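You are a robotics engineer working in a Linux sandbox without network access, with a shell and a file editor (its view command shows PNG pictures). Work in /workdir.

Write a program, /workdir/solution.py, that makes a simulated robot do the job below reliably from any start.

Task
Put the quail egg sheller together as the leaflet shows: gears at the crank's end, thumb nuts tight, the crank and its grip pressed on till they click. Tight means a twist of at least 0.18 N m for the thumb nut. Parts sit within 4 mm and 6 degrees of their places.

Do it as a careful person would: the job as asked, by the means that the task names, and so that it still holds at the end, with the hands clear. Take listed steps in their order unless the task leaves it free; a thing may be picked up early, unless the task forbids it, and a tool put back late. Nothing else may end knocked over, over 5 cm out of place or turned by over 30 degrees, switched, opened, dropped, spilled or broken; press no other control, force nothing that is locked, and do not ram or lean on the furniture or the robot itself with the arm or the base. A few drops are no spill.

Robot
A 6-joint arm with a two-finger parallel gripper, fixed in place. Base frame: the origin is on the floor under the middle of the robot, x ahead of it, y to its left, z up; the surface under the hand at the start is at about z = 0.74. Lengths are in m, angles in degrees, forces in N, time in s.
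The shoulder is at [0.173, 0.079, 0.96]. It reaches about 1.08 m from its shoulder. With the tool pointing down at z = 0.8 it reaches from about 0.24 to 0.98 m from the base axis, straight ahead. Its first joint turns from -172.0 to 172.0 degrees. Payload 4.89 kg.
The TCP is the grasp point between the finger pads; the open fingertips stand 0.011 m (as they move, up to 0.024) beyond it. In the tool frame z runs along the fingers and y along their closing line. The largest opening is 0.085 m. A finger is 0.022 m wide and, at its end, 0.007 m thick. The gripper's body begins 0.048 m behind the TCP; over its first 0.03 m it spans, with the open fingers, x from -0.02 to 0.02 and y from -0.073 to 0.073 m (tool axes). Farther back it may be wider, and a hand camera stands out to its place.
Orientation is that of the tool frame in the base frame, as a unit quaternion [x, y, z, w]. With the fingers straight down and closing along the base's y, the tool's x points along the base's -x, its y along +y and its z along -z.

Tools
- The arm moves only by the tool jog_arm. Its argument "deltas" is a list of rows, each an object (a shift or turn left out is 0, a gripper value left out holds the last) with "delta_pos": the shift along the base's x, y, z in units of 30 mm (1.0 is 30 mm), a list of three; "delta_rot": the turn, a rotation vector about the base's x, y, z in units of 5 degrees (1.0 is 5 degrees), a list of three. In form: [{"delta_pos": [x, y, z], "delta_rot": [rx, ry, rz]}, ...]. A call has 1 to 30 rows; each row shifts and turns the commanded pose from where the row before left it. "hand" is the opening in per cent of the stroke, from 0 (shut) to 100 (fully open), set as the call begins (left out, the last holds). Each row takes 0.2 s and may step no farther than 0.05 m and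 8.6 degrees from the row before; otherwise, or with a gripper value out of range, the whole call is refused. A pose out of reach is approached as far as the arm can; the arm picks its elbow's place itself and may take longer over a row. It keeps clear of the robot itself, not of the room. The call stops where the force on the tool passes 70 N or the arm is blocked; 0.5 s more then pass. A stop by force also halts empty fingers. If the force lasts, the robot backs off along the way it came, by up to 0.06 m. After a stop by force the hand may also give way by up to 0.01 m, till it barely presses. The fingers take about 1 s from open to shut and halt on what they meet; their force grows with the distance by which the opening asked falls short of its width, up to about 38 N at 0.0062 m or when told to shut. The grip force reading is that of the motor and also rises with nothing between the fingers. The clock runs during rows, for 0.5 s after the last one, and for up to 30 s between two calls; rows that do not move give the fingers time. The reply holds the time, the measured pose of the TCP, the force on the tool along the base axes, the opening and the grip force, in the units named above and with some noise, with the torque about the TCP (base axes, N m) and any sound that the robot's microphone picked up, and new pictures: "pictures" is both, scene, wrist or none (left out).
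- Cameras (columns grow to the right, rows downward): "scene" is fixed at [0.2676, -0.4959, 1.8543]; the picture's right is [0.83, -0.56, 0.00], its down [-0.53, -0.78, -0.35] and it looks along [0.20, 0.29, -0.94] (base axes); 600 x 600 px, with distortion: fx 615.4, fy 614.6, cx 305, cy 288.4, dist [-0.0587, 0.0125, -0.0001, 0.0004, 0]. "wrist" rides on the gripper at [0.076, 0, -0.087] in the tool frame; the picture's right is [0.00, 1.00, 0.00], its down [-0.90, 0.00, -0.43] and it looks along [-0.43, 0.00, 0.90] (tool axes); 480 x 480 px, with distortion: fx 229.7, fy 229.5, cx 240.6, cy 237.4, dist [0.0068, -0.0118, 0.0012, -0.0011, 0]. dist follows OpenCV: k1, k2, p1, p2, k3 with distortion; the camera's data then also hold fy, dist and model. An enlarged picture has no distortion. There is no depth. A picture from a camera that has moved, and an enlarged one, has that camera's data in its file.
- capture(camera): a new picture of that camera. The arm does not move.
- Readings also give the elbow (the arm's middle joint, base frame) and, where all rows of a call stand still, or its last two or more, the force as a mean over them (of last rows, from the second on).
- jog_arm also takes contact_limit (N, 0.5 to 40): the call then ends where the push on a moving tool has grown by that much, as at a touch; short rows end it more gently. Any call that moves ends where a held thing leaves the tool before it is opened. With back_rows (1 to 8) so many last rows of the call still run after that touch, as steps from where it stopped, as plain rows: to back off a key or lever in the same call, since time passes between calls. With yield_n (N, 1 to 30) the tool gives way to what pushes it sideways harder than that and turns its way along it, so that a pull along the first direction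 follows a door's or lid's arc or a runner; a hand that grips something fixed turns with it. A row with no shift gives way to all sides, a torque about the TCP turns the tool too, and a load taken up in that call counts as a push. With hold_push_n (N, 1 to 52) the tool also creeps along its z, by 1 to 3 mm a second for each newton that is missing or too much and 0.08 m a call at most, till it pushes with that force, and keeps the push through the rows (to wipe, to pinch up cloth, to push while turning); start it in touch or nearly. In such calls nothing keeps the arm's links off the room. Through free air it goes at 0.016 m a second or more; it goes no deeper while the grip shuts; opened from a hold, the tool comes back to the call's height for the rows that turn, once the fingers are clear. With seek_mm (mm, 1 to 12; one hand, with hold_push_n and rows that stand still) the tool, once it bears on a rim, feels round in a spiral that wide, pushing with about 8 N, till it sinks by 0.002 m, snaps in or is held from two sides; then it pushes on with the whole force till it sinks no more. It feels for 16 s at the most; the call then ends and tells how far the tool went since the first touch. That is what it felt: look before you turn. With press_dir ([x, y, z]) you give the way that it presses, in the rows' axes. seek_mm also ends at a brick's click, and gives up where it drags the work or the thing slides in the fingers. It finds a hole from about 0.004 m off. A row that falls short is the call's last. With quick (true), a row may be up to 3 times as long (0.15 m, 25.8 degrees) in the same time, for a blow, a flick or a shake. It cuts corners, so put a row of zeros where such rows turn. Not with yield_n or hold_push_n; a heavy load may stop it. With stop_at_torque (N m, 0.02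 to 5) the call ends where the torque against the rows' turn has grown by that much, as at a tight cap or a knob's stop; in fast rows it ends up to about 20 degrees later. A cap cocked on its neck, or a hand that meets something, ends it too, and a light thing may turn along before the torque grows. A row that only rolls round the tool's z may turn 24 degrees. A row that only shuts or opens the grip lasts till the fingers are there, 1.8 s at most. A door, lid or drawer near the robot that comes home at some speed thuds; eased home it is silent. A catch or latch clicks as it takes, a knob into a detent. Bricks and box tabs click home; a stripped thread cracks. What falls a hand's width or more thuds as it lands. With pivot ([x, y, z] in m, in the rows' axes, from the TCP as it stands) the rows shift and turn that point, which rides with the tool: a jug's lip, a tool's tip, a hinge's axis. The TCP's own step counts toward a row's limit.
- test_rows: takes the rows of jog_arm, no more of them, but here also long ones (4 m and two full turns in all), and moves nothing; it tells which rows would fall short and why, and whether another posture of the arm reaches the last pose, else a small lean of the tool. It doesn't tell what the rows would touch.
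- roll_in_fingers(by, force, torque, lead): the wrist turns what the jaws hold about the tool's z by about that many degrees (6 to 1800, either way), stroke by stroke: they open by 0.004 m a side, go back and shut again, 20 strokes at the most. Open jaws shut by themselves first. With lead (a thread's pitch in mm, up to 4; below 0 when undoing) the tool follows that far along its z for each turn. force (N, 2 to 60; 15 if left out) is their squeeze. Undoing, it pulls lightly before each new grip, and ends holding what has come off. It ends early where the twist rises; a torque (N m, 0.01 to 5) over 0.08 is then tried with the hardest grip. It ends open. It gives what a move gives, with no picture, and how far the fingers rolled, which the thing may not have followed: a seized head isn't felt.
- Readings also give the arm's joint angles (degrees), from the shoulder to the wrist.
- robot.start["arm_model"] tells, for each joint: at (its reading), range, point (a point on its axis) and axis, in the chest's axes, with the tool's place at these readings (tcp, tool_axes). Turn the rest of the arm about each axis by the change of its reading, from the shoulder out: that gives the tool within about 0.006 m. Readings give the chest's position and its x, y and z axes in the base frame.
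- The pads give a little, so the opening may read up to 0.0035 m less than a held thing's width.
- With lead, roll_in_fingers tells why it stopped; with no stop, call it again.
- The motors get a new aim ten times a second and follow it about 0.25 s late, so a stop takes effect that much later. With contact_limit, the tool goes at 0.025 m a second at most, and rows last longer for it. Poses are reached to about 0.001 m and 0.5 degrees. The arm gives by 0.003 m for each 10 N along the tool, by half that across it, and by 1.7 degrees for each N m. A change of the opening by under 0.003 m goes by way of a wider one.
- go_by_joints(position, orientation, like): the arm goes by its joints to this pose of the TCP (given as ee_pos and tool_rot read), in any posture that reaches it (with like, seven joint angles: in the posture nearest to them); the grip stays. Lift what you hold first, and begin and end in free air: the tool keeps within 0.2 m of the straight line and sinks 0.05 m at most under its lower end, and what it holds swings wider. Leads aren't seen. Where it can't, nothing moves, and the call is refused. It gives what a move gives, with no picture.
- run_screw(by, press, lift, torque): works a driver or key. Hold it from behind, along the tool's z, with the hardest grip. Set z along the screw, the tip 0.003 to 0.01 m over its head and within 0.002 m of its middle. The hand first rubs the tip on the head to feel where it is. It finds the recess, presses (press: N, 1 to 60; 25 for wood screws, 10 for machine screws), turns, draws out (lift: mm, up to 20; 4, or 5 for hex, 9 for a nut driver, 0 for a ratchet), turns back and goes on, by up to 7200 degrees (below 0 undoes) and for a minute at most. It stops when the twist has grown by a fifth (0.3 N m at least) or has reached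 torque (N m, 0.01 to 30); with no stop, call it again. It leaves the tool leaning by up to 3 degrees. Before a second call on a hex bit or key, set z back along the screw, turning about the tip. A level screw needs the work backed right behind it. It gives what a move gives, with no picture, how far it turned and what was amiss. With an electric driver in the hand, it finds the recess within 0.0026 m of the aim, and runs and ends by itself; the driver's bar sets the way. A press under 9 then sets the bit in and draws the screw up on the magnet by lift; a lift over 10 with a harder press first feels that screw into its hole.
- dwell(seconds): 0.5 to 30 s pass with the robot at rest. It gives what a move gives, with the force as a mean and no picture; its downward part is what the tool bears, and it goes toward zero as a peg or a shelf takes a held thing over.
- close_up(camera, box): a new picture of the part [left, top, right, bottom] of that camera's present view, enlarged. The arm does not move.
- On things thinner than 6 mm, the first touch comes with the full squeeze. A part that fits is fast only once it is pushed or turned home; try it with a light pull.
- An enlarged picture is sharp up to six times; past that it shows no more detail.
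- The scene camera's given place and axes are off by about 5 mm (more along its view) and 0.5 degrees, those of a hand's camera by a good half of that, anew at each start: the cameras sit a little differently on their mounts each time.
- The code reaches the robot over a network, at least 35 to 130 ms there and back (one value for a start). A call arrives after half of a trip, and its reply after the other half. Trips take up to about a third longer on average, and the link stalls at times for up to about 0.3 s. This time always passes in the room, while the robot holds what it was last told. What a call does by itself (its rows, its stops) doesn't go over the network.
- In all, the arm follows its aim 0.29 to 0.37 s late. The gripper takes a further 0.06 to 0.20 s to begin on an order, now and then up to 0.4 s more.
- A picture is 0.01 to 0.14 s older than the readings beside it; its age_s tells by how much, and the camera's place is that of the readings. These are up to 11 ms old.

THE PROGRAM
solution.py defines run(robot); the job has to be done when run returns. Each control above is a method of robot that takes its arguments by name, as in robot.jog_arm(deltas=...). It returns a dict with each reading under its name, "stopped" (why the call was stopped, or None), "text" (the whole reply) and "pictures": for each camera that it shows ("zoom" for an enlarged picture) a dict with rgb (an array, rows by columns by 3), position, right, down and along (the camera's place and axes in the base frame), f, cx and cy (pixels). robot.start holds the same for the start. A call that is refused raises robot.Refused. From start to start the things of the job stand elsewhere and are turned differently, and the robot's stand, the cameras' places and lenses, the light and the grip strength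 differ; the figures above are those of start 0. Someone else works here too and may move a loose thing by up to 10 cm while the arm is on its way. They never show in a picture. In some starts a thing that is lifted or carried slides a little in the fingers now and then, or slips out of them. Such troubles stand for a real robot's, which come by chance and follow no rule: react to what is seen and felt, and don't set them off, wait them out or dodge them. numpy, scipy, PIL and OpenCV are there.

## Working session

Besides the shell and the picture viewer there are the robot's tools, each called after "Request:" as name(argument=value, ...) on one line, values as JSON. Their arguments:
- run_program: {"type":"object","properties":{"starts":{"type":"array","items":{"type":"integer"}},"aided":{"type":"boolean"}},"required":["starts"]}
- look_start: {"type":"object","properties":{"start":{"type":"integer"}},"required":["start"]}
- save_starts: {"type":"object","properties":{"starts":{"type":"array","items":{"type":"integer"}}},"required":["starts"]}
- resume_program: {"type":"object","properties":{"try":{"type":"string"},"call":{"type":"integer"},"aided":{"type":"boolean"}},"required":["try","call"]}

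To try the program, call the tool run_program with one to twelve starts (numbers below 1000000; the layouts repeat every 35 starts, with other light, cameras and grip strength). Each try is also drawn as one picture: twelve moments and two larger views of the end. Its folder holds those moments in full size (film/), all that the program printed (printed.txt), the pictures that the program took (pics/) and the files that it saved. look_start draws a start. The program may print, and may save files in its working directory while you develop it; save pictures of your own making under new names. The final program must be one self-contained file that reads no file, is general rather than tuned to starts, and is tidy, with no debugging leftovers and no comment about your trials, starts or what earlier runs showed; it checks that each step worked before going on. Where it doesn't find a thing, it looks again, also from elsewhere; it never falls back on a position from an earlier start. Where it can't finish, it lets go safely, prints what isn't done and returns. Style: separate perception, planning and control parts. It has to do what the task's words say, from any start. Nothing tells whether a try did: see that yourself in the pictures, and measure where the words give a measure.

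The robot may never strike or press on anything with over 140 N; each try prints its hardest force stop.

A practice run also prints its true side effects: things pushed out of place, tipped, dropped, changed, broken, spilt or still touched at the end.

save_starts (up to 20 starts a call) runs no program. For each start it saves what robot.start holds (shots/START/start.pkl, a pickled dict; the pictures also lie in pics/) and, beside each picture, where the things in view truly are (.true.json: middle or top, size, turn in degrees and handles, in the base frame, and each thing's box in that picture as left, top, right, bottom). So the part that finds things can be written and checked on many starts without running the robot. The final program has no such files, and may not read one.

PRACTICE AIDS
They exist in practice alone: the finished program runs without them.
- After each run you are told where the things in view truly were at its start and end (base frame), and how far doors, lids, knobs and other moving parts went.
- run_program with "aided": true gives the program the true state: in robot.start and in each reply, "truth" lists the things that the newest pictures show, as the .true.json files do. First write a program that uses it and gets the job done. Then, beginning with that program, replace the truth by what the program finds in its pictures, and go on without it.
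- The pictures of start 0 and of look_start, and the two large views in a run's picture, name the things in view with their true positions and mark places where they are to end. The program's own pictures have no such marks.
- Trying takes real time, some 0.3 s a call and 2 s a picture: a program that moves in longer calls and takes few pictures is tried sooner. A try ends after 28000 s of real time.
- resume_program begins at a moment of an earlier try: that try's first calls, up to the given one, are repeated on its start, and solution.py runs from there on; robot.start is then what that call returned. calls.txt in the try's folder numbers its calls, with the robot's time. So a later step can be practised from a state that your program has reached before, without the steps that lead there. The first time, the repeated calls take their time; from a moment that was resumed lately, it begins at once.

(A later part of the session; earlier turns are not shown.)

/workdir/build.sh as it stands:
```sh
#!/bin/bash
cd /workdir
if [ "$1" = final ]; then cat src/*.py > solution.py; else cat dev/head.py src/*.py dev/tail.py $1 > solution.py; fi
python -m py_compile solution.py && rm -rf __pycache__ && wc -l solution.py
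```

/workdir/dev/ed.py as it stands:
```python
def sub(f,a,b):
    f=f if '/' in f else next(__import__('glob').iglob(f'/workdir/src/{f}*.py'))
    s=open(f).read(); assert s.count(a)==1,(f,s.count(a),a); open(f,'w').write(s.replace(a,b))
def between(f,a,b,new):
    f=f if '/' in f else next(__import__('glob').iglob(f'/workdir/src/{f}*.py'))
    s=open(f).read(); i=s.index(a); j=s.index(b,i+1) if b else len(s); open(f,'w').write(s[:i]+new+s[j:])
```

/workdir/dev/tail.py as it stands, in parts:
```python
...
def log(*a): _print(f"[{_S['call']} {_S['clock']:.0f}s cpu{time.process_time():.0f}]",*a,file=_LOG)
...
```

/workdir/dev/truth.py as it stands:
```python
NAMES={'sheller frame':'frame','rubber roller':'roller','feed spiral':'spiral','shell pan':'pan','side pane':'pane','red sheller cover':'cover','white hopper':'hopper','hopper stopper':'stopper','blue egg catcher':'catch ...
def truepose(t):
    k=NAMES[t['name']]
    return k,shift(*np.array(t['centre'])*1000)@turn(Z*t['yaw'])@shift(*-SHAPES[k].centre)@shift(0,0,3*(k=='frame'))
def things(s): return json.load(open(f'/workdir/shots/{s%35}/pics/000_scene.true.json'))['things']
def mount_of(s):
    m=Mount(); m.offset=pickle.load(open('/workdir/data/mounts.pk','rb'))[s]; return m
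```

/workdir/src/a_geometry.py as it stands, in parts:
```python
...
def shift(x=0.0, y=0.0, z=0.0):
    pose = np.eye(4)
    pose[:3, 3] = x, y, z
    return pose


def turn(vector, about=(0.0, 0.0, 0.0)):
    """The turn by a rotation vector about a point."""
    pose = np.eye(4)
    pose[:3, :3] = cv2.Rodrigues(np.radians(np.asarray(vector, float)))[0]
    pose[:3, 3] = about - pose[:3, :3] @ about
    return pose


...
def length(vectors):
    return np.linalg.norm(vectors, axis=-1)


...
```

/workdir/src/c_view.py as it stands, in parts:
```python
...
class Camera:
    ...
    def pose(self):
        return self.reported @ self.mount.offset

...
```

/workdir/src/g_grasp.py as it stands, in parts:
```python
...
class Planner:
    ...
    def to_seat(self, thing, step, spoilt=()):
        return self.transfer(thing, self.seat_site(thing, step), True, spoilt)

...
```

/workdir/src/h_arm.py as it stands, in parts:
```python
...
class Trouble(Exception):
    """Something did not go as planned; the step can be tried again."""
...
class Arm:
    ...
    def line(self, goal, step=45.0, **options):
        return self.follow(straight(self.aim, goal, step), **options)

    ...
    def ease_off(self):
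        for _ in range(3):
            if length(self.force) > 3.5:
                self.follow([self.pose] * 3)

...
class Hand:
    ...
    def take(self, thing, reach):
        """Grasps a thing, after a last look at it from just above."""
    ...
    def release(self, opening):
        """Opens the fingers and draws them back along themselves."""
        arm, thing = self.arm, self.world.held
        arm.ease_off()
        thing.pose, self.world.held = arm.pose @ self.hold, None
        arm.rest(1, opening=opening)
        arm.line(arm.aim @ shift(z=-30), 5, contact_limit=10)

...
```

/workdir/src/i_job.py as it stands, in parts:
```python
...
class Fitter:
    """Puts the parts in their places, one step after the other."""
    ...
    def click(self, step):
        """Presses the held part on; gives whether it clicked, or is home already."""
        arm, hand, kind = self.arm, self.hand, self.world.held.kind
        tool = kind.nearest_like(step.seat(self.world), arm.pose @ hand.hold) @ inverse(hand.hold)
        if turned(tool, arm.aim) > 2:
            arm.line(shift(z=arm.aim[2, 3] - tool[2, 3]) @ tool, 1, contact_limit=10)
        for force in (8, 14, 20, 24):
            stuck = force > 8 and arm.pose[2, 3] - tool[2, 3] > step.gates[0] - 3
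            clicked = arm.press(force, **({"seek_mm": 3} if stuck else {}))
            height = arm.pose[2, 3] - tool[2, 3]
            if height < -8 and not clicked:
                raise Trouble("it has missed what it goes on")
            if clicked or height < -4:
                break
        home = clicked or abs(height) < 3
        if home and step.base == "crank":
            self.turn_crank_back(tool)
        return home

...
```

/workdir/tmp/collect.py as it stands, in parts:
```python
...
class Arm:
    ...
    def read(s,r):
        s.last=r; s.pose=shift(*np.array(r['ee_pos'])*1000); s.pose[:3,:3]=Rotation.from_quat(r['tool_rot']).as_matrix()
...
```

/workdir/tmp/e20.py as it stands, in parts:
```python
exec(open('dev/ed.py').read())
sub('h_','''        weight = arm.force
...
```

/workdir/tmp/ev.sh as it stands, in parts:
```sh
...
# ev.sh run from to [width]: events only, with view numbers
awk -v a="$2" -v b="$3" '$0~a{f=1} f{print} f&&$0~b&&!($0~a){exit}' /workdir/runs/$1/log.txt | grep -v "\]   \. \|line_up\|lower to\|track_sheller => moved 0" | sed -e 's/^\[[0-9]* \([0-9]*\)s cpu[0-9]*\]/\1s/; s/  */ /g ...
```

```bash
cd /workdir && grep -h "hold_push_n" runs/019_*/log.txt runs/017_*/log.txt | sed -e 's/cpu[0-9]*//; s/  */ /g' | grep -v snap | cut -c1-200 | head -40; grep -h "sits => .* crank\|sits => .* grip" runs/019_*/log.txt | sed -e 's/cpu[0-9]*//; s/  */ /g' | cut -c1-140 | head -50
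```

```text
[501 1277s ] . jog_ 8 [0. 0. 0.] {'hold_push_n': 8} -> [ 588.1 -327.1 919.6] F [-0.5 1.2 7.5] T [0.01, 0.08, 0.0] gap 18.2 j16.8 
[535 1332s ] . jog_ 8 [0. 0. 0.] {'hold_push_n': 8} -> [ 590.4 -326.8 905. ] F [-0. -1. 7.6] T [0.06, 0.02, 0.02] gap 18.1 j13.6 
[536 1334s ] . jog_ 8 [0. 0. 0.] {'hold_push_n': 14} -> [ 590.5 -327.3 904.7] F [-0.7 -0.5 13.2] T [0.1, 0.02, 0.01] gap 18.1 j13.5 
[537 1336s ] . jog_ 8 [0. 0. 0.] {'hold_push_n': 20} -> [ 591.1 -327.3 904.2] F [-1.1 0.6 18.9] T [0.09, 0.09, 0.05] gap 18.1 j13.6 
[538 1339s ] . jog_ 8 [0. 0. 0.] {'hold_push_n': 24} -> [ 591.3 -327.3 904. ] F [-0.6 -0.2 23.1] T [0.09, 0.08, 0.03] gap 18.1 j13.6 
[589 1415s ] . jog_ 8 [0. 0. 0.] {'hold_push_n': 8} -> [ 587.1 -328.1 891.1] F [ 0.3 -0.2 -0.1] T [0.03, -0.03, 0.0] gap 18.7 j9.1 
[571 1346s ] . jog_ 8 [0. 0. 0.] {'hold_push_n': 8} -> [ 699.1 -250.2 900.1] F [-0.3 0.2 7.5] T [0.09, -0.02, -0.01] gap 20.9 j54.3 
[521 1352s ] . jog_ 8 [0. 0. 0.] {'hold_push_n': 8} -> [685.2 -49. 908.1] F [ 0. -3.4 2.8] T [-0.1, 0.04, -0.02] gap 17.6 j45.2 
[778 1420s ] . jog_ 8 [0. 0. 0.] {'hold_push_n': 8} -> [ 632. -406.4 895.7] F [-0.2 -0.1 6.7] T [-0.09, 0.0, -0.01] gap 20.9 j31.9 
[779 1422s ] . jog_ 8 [0. 0. 0.] {'hold_push_n': 14} -> [ 632.2 -406.2 894.2] F [-0.2 -0.3 12.6] T [-0.15, 0.08, -0.03] gap 20.9 j32.0 
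[780 1425s ] . jog_ 8 [0. 0. 0.] {'hold_push_n': 20} -> [ 632.3 -406.5 893.7] F [-0.6 0.2 19.1] T [-0.12, 0.14, -0.01] gap 20.9 j32.1 
[781 1427s ] . jog_ 8 [0. 0. 0.] {'hold_push_n': 24} -> [ 632.4 -406.5 893.5] F [-0.8 1. 23.6] T [-0.07, 0.15, 0.02] gap 20.9 j32.0 
[819 1489s ] . jog_ 8 [0. 0. 0.] {'hold_push_n': 8} -> [ 630.3 -407.5 894.5] F [-0.3 0.6 7.5] T [-0.06, 0.05, -0.01] gap 21.2 j-147.3 
[820 1491s ] . jog_ 8 [0. 0. 0.] {'hold_push_n': 14} -> [ 631.1 -407.7 893.4] F [-0.5 1.9 12.7] T [-0.07, 0.03, -0.01] gap 20.8 j-147.2 
[821 1494s ] . jog_ 8 [0. 0. 0.] {'hold_push_n': 20} -> [ 630.7 -407.7 892.9] F [-0.8 3.4 19.2] T [-0.08, 0.09, -0.02] gap 20.8 j-147.2 
[822 1496s ] . jog_ 8 [0. 0. 0.] {'hold_push_n': 24} -> [ 631. -407.7 892.7] F [-1.1 3.9 23.2] T [0.0, 0.09, -0.05] gap 20.8 j-147.2 
[859 1556s ] . jog_ 8 [0. 0. 0.] {'hold_push_n': 8} -> [ 631. -407.6 898.3] F [0. 0.2 7. ] T [-0.12, 0.02, 0.0] gap 21.1 j32.4 
[860 1558s ] . jog_ 8 [0. 0. 0.] {'hold_push_n': 14} -> [ 630.5 -407.8 896.9] F [-0.8 1.9 13.1] T [-0.06, 0.06, 0.0] gap 20.7 j32.3 
[861 1561s ] . jog_ 8 [0. 0. 0.] {'hold_push_n': 20} -> [ 630.8 -407.5 896.4] F [-0.9 3. 19.2] T [0.01, 0.11, -0.02] gap 20.7 j32.4 
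[862 1563s ] . jog_ 8 [0. 0. 0.] {'hold_push_n': 24} -> [ 631.1 -407.4 896.4] F [-0.8 3.4 23.1] T [0.0, 0.08, -0.02] gap 20.7 j32.4 
[899 1624s ] . jog_ 8 [0. 0. 0.] {'hold_push_n': 8} -> [ 629.6 -405.6 897.6] F [-0.2 -0.2 7. ] T [-0.11, 0.0, 0.0] gap 20.6 j-147.5 
[900 1626s ] . jog_ 8 [0. 0. 0.] {'hold_push_n': 14} -> [ 629.6 -405.5 896.2] F [ 0. -0. 12.6] T [-0.16, 0.03, -0.02] gap 20.6 j-147.5 
[901 1628s ] . jog_ 8 [0. 0. 0.] {'hold_push_n': 20} -> [ 629.8 -405.4 895.8] F [-0.7 1.2 18.9] T [-0.09, 0.12, 0.04] gap 20.6 j-147.4 
[902 1631s ] . jog_ 8 [0. 0. 0.] {'hold_push_n': 24} -> [ 630.5 -405.6 895.7] F [-1.2 1.9 23.6] T [-0.02, 0.12, 0.02] gap 20.6 j-147.5 
[939 1690s ] . jog_ 8 [0. 0. 0.] {'hold_push_n': 8} -> [ 631. -407.2 895.2] F [0.1 0.3 7.3] T [-0.12, -0.01, -0.04] gap 21.0 j32.5 
[940 1693s ] . jog_ 8 [0. 0. 0.] {'hold_push_n': 14} -> [ 630.3 -406.8 894. ] F [-0.5 1.7 12.7] T [-0.1, 0.05, 0.0] gap 21.0 j32.4 
[941 1695s ] . jog_ 8 [0. 0. 0.] {'hold_push_n': 20} -> [ 630.2 -406.7 893.6] F [-1.1 3.5 18.9] T [0.01, 0.09, 0.03] gap 21.0 j32.5 
[942 1697s ] . jog_ 8 [0. 0. 0.] {'hold_push_n': 24} -> [ 631. -406.8 893.3] F [-1. 4.1 23.2] T [-0.01, 0.07, -0.01] gap 21.0 j32.5 
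[448 1185s ] sits => True crank q0.82 off [ 0.3 -0.4 0.8] r[0.2 0.1 0.4] true-est [-0.7 -0.4 -0.4] tilt 0 yaw -91.0
[511 1295s ] sits => False grip q0.86 off [-0.8 5.8 0.7] r[ 0.1 -0.2 0. ] true-est [-0.3 -0.7 -0.4] tilt 0 yaw 173.0
[550 1355s ] sits => False grip q0.87 off [-0.4 7. 0.8] r[-0.1 0.3 -0. ] true-est [-0.6 -0.2 -0.4] tilt 1 yaw 173.0
[600 1429s ] sits => False grip q0.05 off [ 2.5 1.1 -0.2] r[ 0. -0. -0.] true-est [ 6.5 8. -129.5] tilt 53 yaw 118.0
[420 1132s ] sits => True crank q0.84 off [ 0.1 -0.4 0.2] r[ 0. -0. 0.2] true-est [-0.1 0.2 -0.2] tilt 0 yaw -136.0
[478 1234s ] sits => True grip q0.88 off [-0.2 -0.6 -0.2] r[0.1 0.4 0. ] true-est [ 0.3 -0.5 -0.2] tilt 1 yaw 177.0
[490 1250s ] sits => False grip q0.00 off [0. 0. 0.] r[0. 0. 0.] true-est [ 0.1 -0.1 -0.3] tilt 1 yaw 177.0
[496 1260s ] sits => True grip q0.89 off [-0.4 -0.3 0. ] r[0.3 0.2 0. ] true-est [ 0.2 -0.6 -0.3] tilt 1 yaw 177.0
[488 1310s ] sits => True crank q0.74 off [0.9 0.5 0.1] r[ 0.2 0.3 -0.2] true-est [-0. 0. 0.3] tilt 1 yaw -93.0
[549 1414s ] sits => True grip q0.82 off [-0.2 0.4 0.8] r[-0.1 0.2 -0. ] true-est [-0.1 -0.3 -0.8] tilt 1 yaw -119.0
[561 1428s ] sits => True grip q0.64 off [-0.4 0.1 0.9] r[0.1 0.2 0. ] true-est [ 0.2 -0.3 -0.8] tilt 1 yaw -119.0
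[448 1210s ] sits => True crank q0.86 off [ 0.7 -0. 0.7] r[ 0.1 0.1 -0. ] true-est [-0.2 -0.1 -0.1] tilt 0 yaw -90.0
[506 1309s ] sits => True grip q0.85 off [0.3 1. 0.6] r[ 0.1 0.5 -0. ] true-est [-1. -0. -0.1] tilt 1 yaw -175.0
[518 1323s ] sits => True grip q0.84 off [0.6 0.5 0.3] r[ 0.1 0.2 -0. ] true-est [-0.3 0.3 0.3] tilt 1 yaw -175.0
[467 1197s ] sits => True crank q0.82 off [ 0.5 -0.3 0.9] r[ 0.1 -0.2 0.1] true-est [-0.3 0.1 -0.4] tilt 0 yaw -11.0
[527 1296s ] sits => True grip q0.84 off [ 1.8 0.5 -0.3] r[ 0.1 0.6 -0. ] true-est [-0.5 -0.3 -0.6] tilt 1 yaw -111.0
[539 1310s ] sits => False grip q0.00 off [0. 0. 0.] r[-0. 0. -0.] true-est [ 1.1 -0.3 -0.9] tilt 1 yaw -111.0
[545 1318s ] sits => True grip q0.83 off [ 1.6 0.3 -0.5] r[-0. 0.6 -0. ] true-est [-0.7 -0.2 -0.4] tilt 1 yaw -111.0
[446 1186s ] sits => True crank q0.77 off [0.2 0.8 0.3] r[ 0. 0.1 -0.2] true-est [ 0.5 -0.7 0.2] tilt 0 yaw -92.0
[506 1292s ] sits => True grip q0.87 off [ 0.1 -0.1 0.7] r[ 0. -0. -0.] true-est [ 0. -0.2 0.1] tilt 0 yaw -111.0
[518 1308s ] sits => True grip q0.88 off [ 0.3 -0.2 0.6] r[-0. 0.1 -0. ] true-est [0.3 0.1 0.2] tilt 0 yaw -111.0
[415 1108s ] sits => True crank q0.81 off [ 1.2 -0.3 0.1] r[ 0. 0.3 -0.2] true-est [-0.2 0.3 -0. ] tilt 1 yaw -79.0
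[473 1204s ] sits => True grip q0.88 off [ 0.1 -0.9 0.7] r[0.4 0.1 0. ] true-est [ 0. -0.1 0. ] tilt 1 yaw 72.0
[485 1221s ] sits => True grip q0.71 off [ 0.3 -1.2 0.9] r[0.2 0.1 0. ] true-est [-0.1 0.2 -0.2] tilt 1 yaw 72.0
[415 1139s ] sits => True crank q0.78 off [1.1 0.5 0.4] r[-0.1 0.2 0. ] true-est [-0.6 0.5 0.5] tilt 1 yaw -87.0
[493 1311s ] sits => True grip q0.82 off [-0.2 0.8 1.2] r[ 0.1 0. -0. ] true-est [0.3 0.1 0.1] tilt 1 yaw 141.0
[505 1328s ] sits => True grip q0.63 off [0.1 0.1 0.9] r[0. 0.1 0. ] true-est [0.5 0. 0.5] tilt 1 yaw 141.0
[581 1362s ] sits => True crank q0.80 off [ 0.7 -0.8 0.5] r[-0.2 0.3 0.9] true-est [ 0.1 -1.3 0.1] tilt 1 yaw -87.0
[641 1466s ] sits => True grip q0.86 off [ 0.1 -0.2 0.4] r[ 0.2 -0. -0. ] true-est [-0.5 -0.7 0.1] tilt 1 yaw 3.0
[656 1485s ] sits => True grip q0.68 off [ 0.5 -0.6 0.5] r[ 0.2 0.1 -0. ] true-est [0. 0.1 0.1] tilt 1 yaw 3.0
[434 1130s ] sits => True crank q0.82 off [-0.4 0.2 1. ] r[ 0. -0.1 -0.1] true-est [ 0.4 0.5 -0.7] tilt 0 yaw 15.0
[493 1237s ] sits => True grip q0.87 off [ 0.7 -1. 0.2] r[0.2 0.2 0. ] true-est [ 0.3 0.4 -0.4] tilt 0 yaw -10.0
[505 1251s ] sits => True grip q0.76 off [ 0.9 -1.4 -0. ] r[0. 0.1 0. ] true-est [-0.2 0.5 -0.1] tilt 0 yaw -10.0
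[512 1304s ] sits => True crank q0.82 off [ 1.1 -0.3 0.5] r[0.2 0.2 0.3] true-est [ 0.3 0.3 -0.2] tilt 1 yaw -89.0
[570 1400s ] sits => True grip q0.85 off [0.4 0.4 0.2] r[ 0.2 0.1 -0. ] true-est [ 0.1 0.1 -0.1] tilt 1 yaw -146.0
[582 1414s ] sits => True grip q0.77 off [0.4 0.1 0.8] r[0.2 0. 0. ] true-est [ 0.4 0.5 -0.7] tilt 1 yaw -146.0
[469 1261s ] sits => True crank q0.84 off [-0.1 0.1 0.2] r[-0.3 0.1 -0.4] true-est [ 0.5 0.1 -0. ] tilt 0 yaw 89.0
[534 1370s ] sits => True grip q0.85 off [0.4 0.3 0.4] r[ 0.2 0.2 -0. ] true-est [ 0.2 -0.6 -0.1] tilt 1 yaw -168.0
[547 1386s ] sits => True grip q0.80 off [0.2 0.9 0.8] r[-0. 0. -0.] true-est [ 0.6 -0.4 -0.5] tilt 1 yaw -168.0
```

```bash
cd /workdir && python - <<'EOF'
exec(open('dev/ed.py').read())
sub('i_','''            if height < -8 and not clicked:
                raise Trouble("it has missed what it goes on")
            if clicked or height < -4:
                break
        home = clicked or abs(height) < 3
''','''            if clicked or height < -4:
                break
        home = clicked or abs(height) < 3
        if not home and height < 0 and length(arm.force) < 3:
            raise Trouble("it has missed what it goes on")
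''')
EOF
./build.sh && cat dev/mock.py | cut -c1-220
```

```text
2331 solution.py
# crude kinematic stand-in, to run the control flow without the simulator
import sys,os,pickle,json,random
os.makedirs('/tmp/mock',exist_ok=True); os.chdir('/tmp/mock')
exec(open('/workdir/solution.py').read()); exec(open('/workdir/dev/truth.py').read())
_MAXT=99; _MAXCLOCK=1e9
S=int(sys.argv[1]); P=float(sys.argv[2]); random.seed(S)
refine=lambda views,shape,pose,*a,**k: pose.copy()
support=quality=lambda *a,**k: 0.1 if random.random()<P/4 else 0.7
def examine(views,t,*a):
    if t.kind.name!='sheller' and not t.quality: t=Thing(t.kind,next(x for x in mk() if x.kind is t.kind).pose)
    return Thing(t.kind,t.pose,0.1 if random.random()<P else 0.7)
def mk():
    W=[Thing(KINDS[truepose(t)[0]],truepose(t)[1],.7) for t in things(S)]
    return W+[Thing(KINDS['rack'],W[5].pose@shift(-4,-87,-10),.7),Thing(KINDS['board'],W[11].pose@shift(-98,0,-10),.7),Thing(KINDS['leaflet'],shift(W[11].pose[0,3]+175,-150,740)@turn(Z*-90),.7)]
def spot(chart,views,kind,known,*a): return [t for t in mk() if t.kind is kind and not any(o.kind is kind and length(o.centre-t.centre)<5 for o in known)]
def confirm(views,kind,g,*a): return [Thing(kind,g[0],.7)]
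Scout.chart=lambda *a:None
class R:
    class Refused(Exception): pass
    def __init__(s):
        s.start=pickle.load(open(f'/workdir/shots/{S}/start.pkl','rb')); s.K=Kinematics(s.start); s.j=s.K.zero.copy(); s.T=s.K.tool.copy(); s.T[:3,3]=np.array(s.start['ee_pos'])*1000; s.gap=85; s.t=0; s.F=[0,0,0]
    def rep(s,stopped=None,**k):
        j=np.zeros(7); j[s.K.moving]=s.j.round(1)
        return dict(stopped=stopped,text='',clock=s.t,ee_pos=s.T[:3,3]/1000,tool_rot=Rotation.from_matrix(s.T[:3,:3]).as_quat(),finger_gap=s.gap/1000,contact_force=s.F,torque=[0,0,.25],**{'joint angles':j},**k)
    def jog_arm(s,deltas,hand=None,**k):
        assert 1<=len(deltas)<=30; h=_S['hand']; s.t+=.5; s.F=[0,0,0]
        if hand is not None:
            f=sys._getframe()
            while f and f.f_code.co_name not in('take','twist'): f=f.f_back
            s.gap=hand*.85 if hand>0 else f.f_locals['reach'].grasp.width if 'reach' in f.f_locals else 27
        for d in deltas:
            p,r=np.array(d.get('delta_pos',[0,0,0]))*30,np.array(d.get('delta_rot',[0,0,0]))*5; assert length(p)<50 and length(r)<8.6,(p,r)
            s.T=shift(*p)@turn(r,s.T[:3,3])@s.T; s.t+=.2; j=s.K.solve(s.T,s.j)
            if j is None or (j<s.K.limits[:,0]).any() or (j>s.K.limits[:,1]).any(): log('BUG out of reach',j,s.T[:3,3])
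            else: s.j=j
            if k.get('contact_limit',9)<4.5 and random.random()<P/3: return s.rep('the force on the tool changed')
            if h.world.held and random.random()<P/60: s.gap=0; return s.rep('the held thing left the tool')
        if len(deltas)==4 and not k and hand is None and length(np.array(deltas[0]['delta_pos']))<.05: s.F=[random.gauss(0,1),random.gauss(0,1),3]
        if k.get('hold_push_n',0)>10:
            f=sys._getframe()
            while f.f_code.co_name!='click': f=f.f_back
            s.T=f.f_locals['tool'].copy()
        return s.rep(**({'heard':'snap'} if k.get('hold_push_n',0)>10 else {}))
    def capture(s,**k): return s.rep()
    def roll_in_fingers(s,**k): s.gap=41; return s.rep('twist rose to the torque asked' if random.random()<.6 else None)
    def close_up(s,camera,box):
        C=s.T@CAMERA_IN_TOOL; z=480/(box[2]-box[0]); assert min(box)>=0 and max(box)<=480
        return dict(pictures={'zoom':dict(rgb=np.zeros((480,480,3),np.uint8),right=C[:3,0],along=C[:3,2],position=C[:3,3]/1000,f=229*z,cx=(240-box[0])*z,cy=(240-box[1])*z)})
run(R())
```

```bash
cd /workdir && for s in 1 2 4; do timeout 180 python dev/mock.py $s 0.3; echo "== $s"; grep -h "BUG\|PRINT\|======" /tmp/mock/log.txt | sed -e 's/^\[[^]]*\] //; s/do ======== /#/; s/PRINT //' | cut -c1-50 | tr '\n' '|' | cut -c1-1500; echo; done
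```

```text
== 1
#catcher|catcher: it has slipped out of the fingers|#pan|pan: it cannot be fitted as it lies in the fingers|pan: there is no way to take hold of it|pan: there is no way to take hold of it|pan: there is no way to take hold of it|pan: there is no way to take hold of it|pan: there is no way to take hold of it|pan: there is no way to take hold of it|pan: there is no way to take hold of it|pan: there is no way to take hold of it|pan: there is no way to take hold of it|pan: there is no way to take hold of it|Stopped: the pan could not be fitted. Not done: pa|

== 2
#catcher|catcher: the catcher has been moved|#pan|pan: it has slipped out of the fingers|pan: it cannot be fitted as it lies in the fingers|#first roller|#second roller|second roller: it has slipped out of the fingers|#spiral|#first pane|first pane: the pane has been moved|first pane: it has slipped out of the fingers|first pane: it has slipped out of the fingers|first pane: the sheller is not where it was|first pane: the sheller is not where it was|#second pane|second pane: it has slipped out of the fingers|#cover|#first nut|first nut: it has slipped out of the fingers|first nut: the nut has been moved|#second nut|#shaft|#hopper|#crank|#stopper|#grip|inspect ======== inspect|The sheller is put together.|

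== 4
#catcher|#pan|pan: it has slipped out of the fingers|#first roller|#second roller|second roller: it has slipped out of the fingers|#spiral|spiral: it has slipped out of the fingers|#first pane|#second pane|second pane: the pane has been moved|second pane: it has slipped out of the fingers|#cover|#first nut|#second nut|#shaft|shaft: the shaft has been moved|shaft: it has slipped out of the fingers|#hopper|#crank|crank: the crank has been moved|crank: the sheller is not where it was|crank: the sheller is not where it was|#stopper|#grip|grip: it has slipped out of the fingers|inspect ======== inspect|The sheller is put together.|
```

```bash
cd /workdir && timeout 180 python dev/mock.py 1 0.3; awk '/======== pan/{f=1} f{print}' /tmp/mock/log.txt | grep -v "\]   \. \|take => view\|track_sheller\|take_stock" | sed -e 's/^\[[^]]*\] //; s/  */ /g' | cut -c1-220 | head -24; grep -n "def in_fingers" -A16 src/d_search.py | cut -d- -f2-
```

```text
do ======== pan
study => True pan q0.70 c[644. 180. 759.] yaw -90.0 up[ 0. 0. 57.3]
to_seat => width 2 gcost 3.2 [616. 180. 783.4] lean[0. 0.] yaw 90 open 12 rise 0 cost 2.4 -> [ 654.8 -156.3 786.9] lean[0. 0.] yaw -93 open 14 rise 0 cost 2.5
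look_at_held => pan q0.70 change [-6.8 -0. -6. ] r[-0. -7. 0.]
line_up => False seat change [0. 0. 0.] r[0. 0. 0.]
PRINT pan: it cannot be fitted as it lies in the fingers
put_down [616. 180. 783.4] lean[0. 0.] yaw 90 open 12 rise 0 cost 2.4
look_at_held => pan q0.70 change [ 0. 0. -0.] r[ 0. -0. -0.]
lower to [616. 175.5 778. ] ((20, 14, 7), -12, 3)
lower => True pan calls 23 off [ 0. -0. -12.]
study => True pan q0.70 c[644. 180. 747.] yaw 90.0 up[ 0. -0. 57.3]
to_seat => None
to_free_place => None
study => False spiral q0.70 c[581. 181. 771.] yaw -90.0 up[ 0. 0. 57.3]
PRINT pan: there is no way to take hold of it
study => True pan q0.70 c[644. 180. 747.] yaw 90.0 up[ 0. -0. 57.3]
to_seat => None
to_free_place => None
study => True spiral q0.70 c[581. 181. 771.] yaw -90.0 up[ 0. 0. 57.3]
to_free_place => width 19 gcost 0.0 [581. 176. 790.2] lean[0. 0.] yaw -90 open 37 rise 0 cost 1.6 -> [502.5 -14.3 776.5] lean[0. 0.] yaw -60 open 31 rise 0 cost 33.3
put_down [502.5 -14.3 776.5] lean[0. 0.] yaw -60 open 31 rise 0 cost 33.3
look_at_held => spiral q0.70 change [0. 0. 0.] r[0. 0. 0.]
lower to [502.5 -14.3 776.5] ((20, 14, 7), -12, 3)
lower => True spiral calls 14 off [-1.8 -1.6 -1.6]
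316:def in_fingers(view, kind, pose, pinch):
    """A held thing as a view shows it: as it was grasped, unless it has plainly slid about the pinch."""
    edge_on = kind.thin and abs(pose[:3, 1] @ pinch[:3, 1]) > 0.9
    doubt = Doubt((1, 1, 0.05), (0.3, 0.02, 0.3), pinch) if edge_on else Doubt((1, 1, 0.2), (1, 0.2, 0.5), pinch)
    still = Thing(kind, refine([view], kind.shape, pose, (), doubt, (1, 0.5, 0.3), 500))
    doubt, slid = Doubt((4, 1, 4), (1, 5, 0.7) if kind.long else (2, 5, 4), pinch), []
    for x, z, pitch in () if edge_on else itertools.product((-6, 0, 6), (-6, 0, 6), (-7, 0, 7)):
        guess = pinch @ shift(x, 0, z) @ turn(Y * pitch) @ inverse(pinch) @ pose
        slid.append(Thing(kind, refine([view], kind.shape, guess, (), doubt, (2, 1, 0.5, 0.3))))
    return likeliest([view], still, slid, (), 0.06 if kind.long else 0.03)


def on_seat(views, kind, seat, left_at, screens):
    """A fitted part as the views show it: on its seat, unless it plainly lies otherwise."""
    play = Doubt((1.5, 1.5, 0.3), (0.2, 0.2, 3))
    seated = Thing(kind, refine(views, kind.shape, seat, screens, play, (1, 0.5, 0.3), 500))
    others = [Thing(kind, refine(views, kind.shape, guess, screens, Doubt((3, 3, 4), (4, 4, 5))))
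```

```bash
cd /workdir && cat > dev/hook20.py <<'EOF'

_MAXCLOCK=2600
def _variant(robot):
    return 'ABCD'[int(np.asarray(robot.start['pictures']['scene']['rgb'][::50,::50]).sum())%4]
_run2=run
def run(robot):
    _S['var']=_variant(robot); log('PRINT variant',_S['var'],os.getcwd()); _run2(robot)
_tcb=Fitter.turn_crank_back
def _t(self,tool):
    v=_S['var']
    if v in 'AB':
        _S['var']='-'; self.arm.ease_off(); way=self.world.seated['crank'].pose[:3,1]
        log('HOOK offset'); self.arm.line(shift(*way*(6 if v=='A' else -7))@self.arm.aim,1,contact_limit=6)
        if v=='B': return
    _tcb(self,tool); log('turn_crank_back off',(tool-self.arm.pose)[:3,3])
Fitter.turn_crank_back=_t
_do=Fitter.do
def _d(self,step):
    _do(self,step)
    if (_S['var'],step.name) in (('C','stopper'),('D','grip')) and step.name in self.world.seated:
        a=18 if _S['var']=='C' else -9; _S['var']='-'; log('HOOK turn crank')
        th=self.world.seated['crank']; keep=th.pose.copy(); r=self.planner.to_seat(th,self.steps['crank'])
        if r:
            self.hand.take(th,r[0]); self.arm.line(turn(Z*a,self.arm.aim[:3,3])@self.arm.aim); self.hand.release(r[0].opening); th.pose=keep
Fitter.do=_d
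EOF
./build.sh dev/hook20.py && timeout 180 python dev/mock.py 2 0.0; grep -h "BUG\|PRINT\|HOOK\|turn_crank" /tmp/mock/log.txt | cut -c1-150; timeout 180 python dev/mock.py 4 0.0; grep -h "BUG\|PRINT\|HOOK\|turn_crank" /tmp/mock/log.txt | cut -c1-150;  timeout 180 python dev/mock.py 5 0.0; grep -h "BUG\|PRINT\|HOOK\|turn_crank" /tmp/mock/log.txt | cut -c1-150
```

```text
2356 solution.py
[0 0s cpu1] PRINT variant A /tmp/mock
[454 632s cpu27] HOOK offset
[456 635s cpu27] turn_crank_back off [0. 0. 0.]
[476 653s cpu29] PRINT The sheller is put together.
[0 0s cpu1] PRINT variant C /tmp/mock
[433 639s cpu23] HOOK turn crank
[463 683s cpu25] turn_crank_back off [0. 0. 0.]
[483 701s cpu26] PRINT The sheller is put together.
[0 0s cpu1] PRINT variant B /tmp/mock
[456 649s cpu30] HOOK offset
[477 669s cpu31] PRINT The sheller is put together.
```

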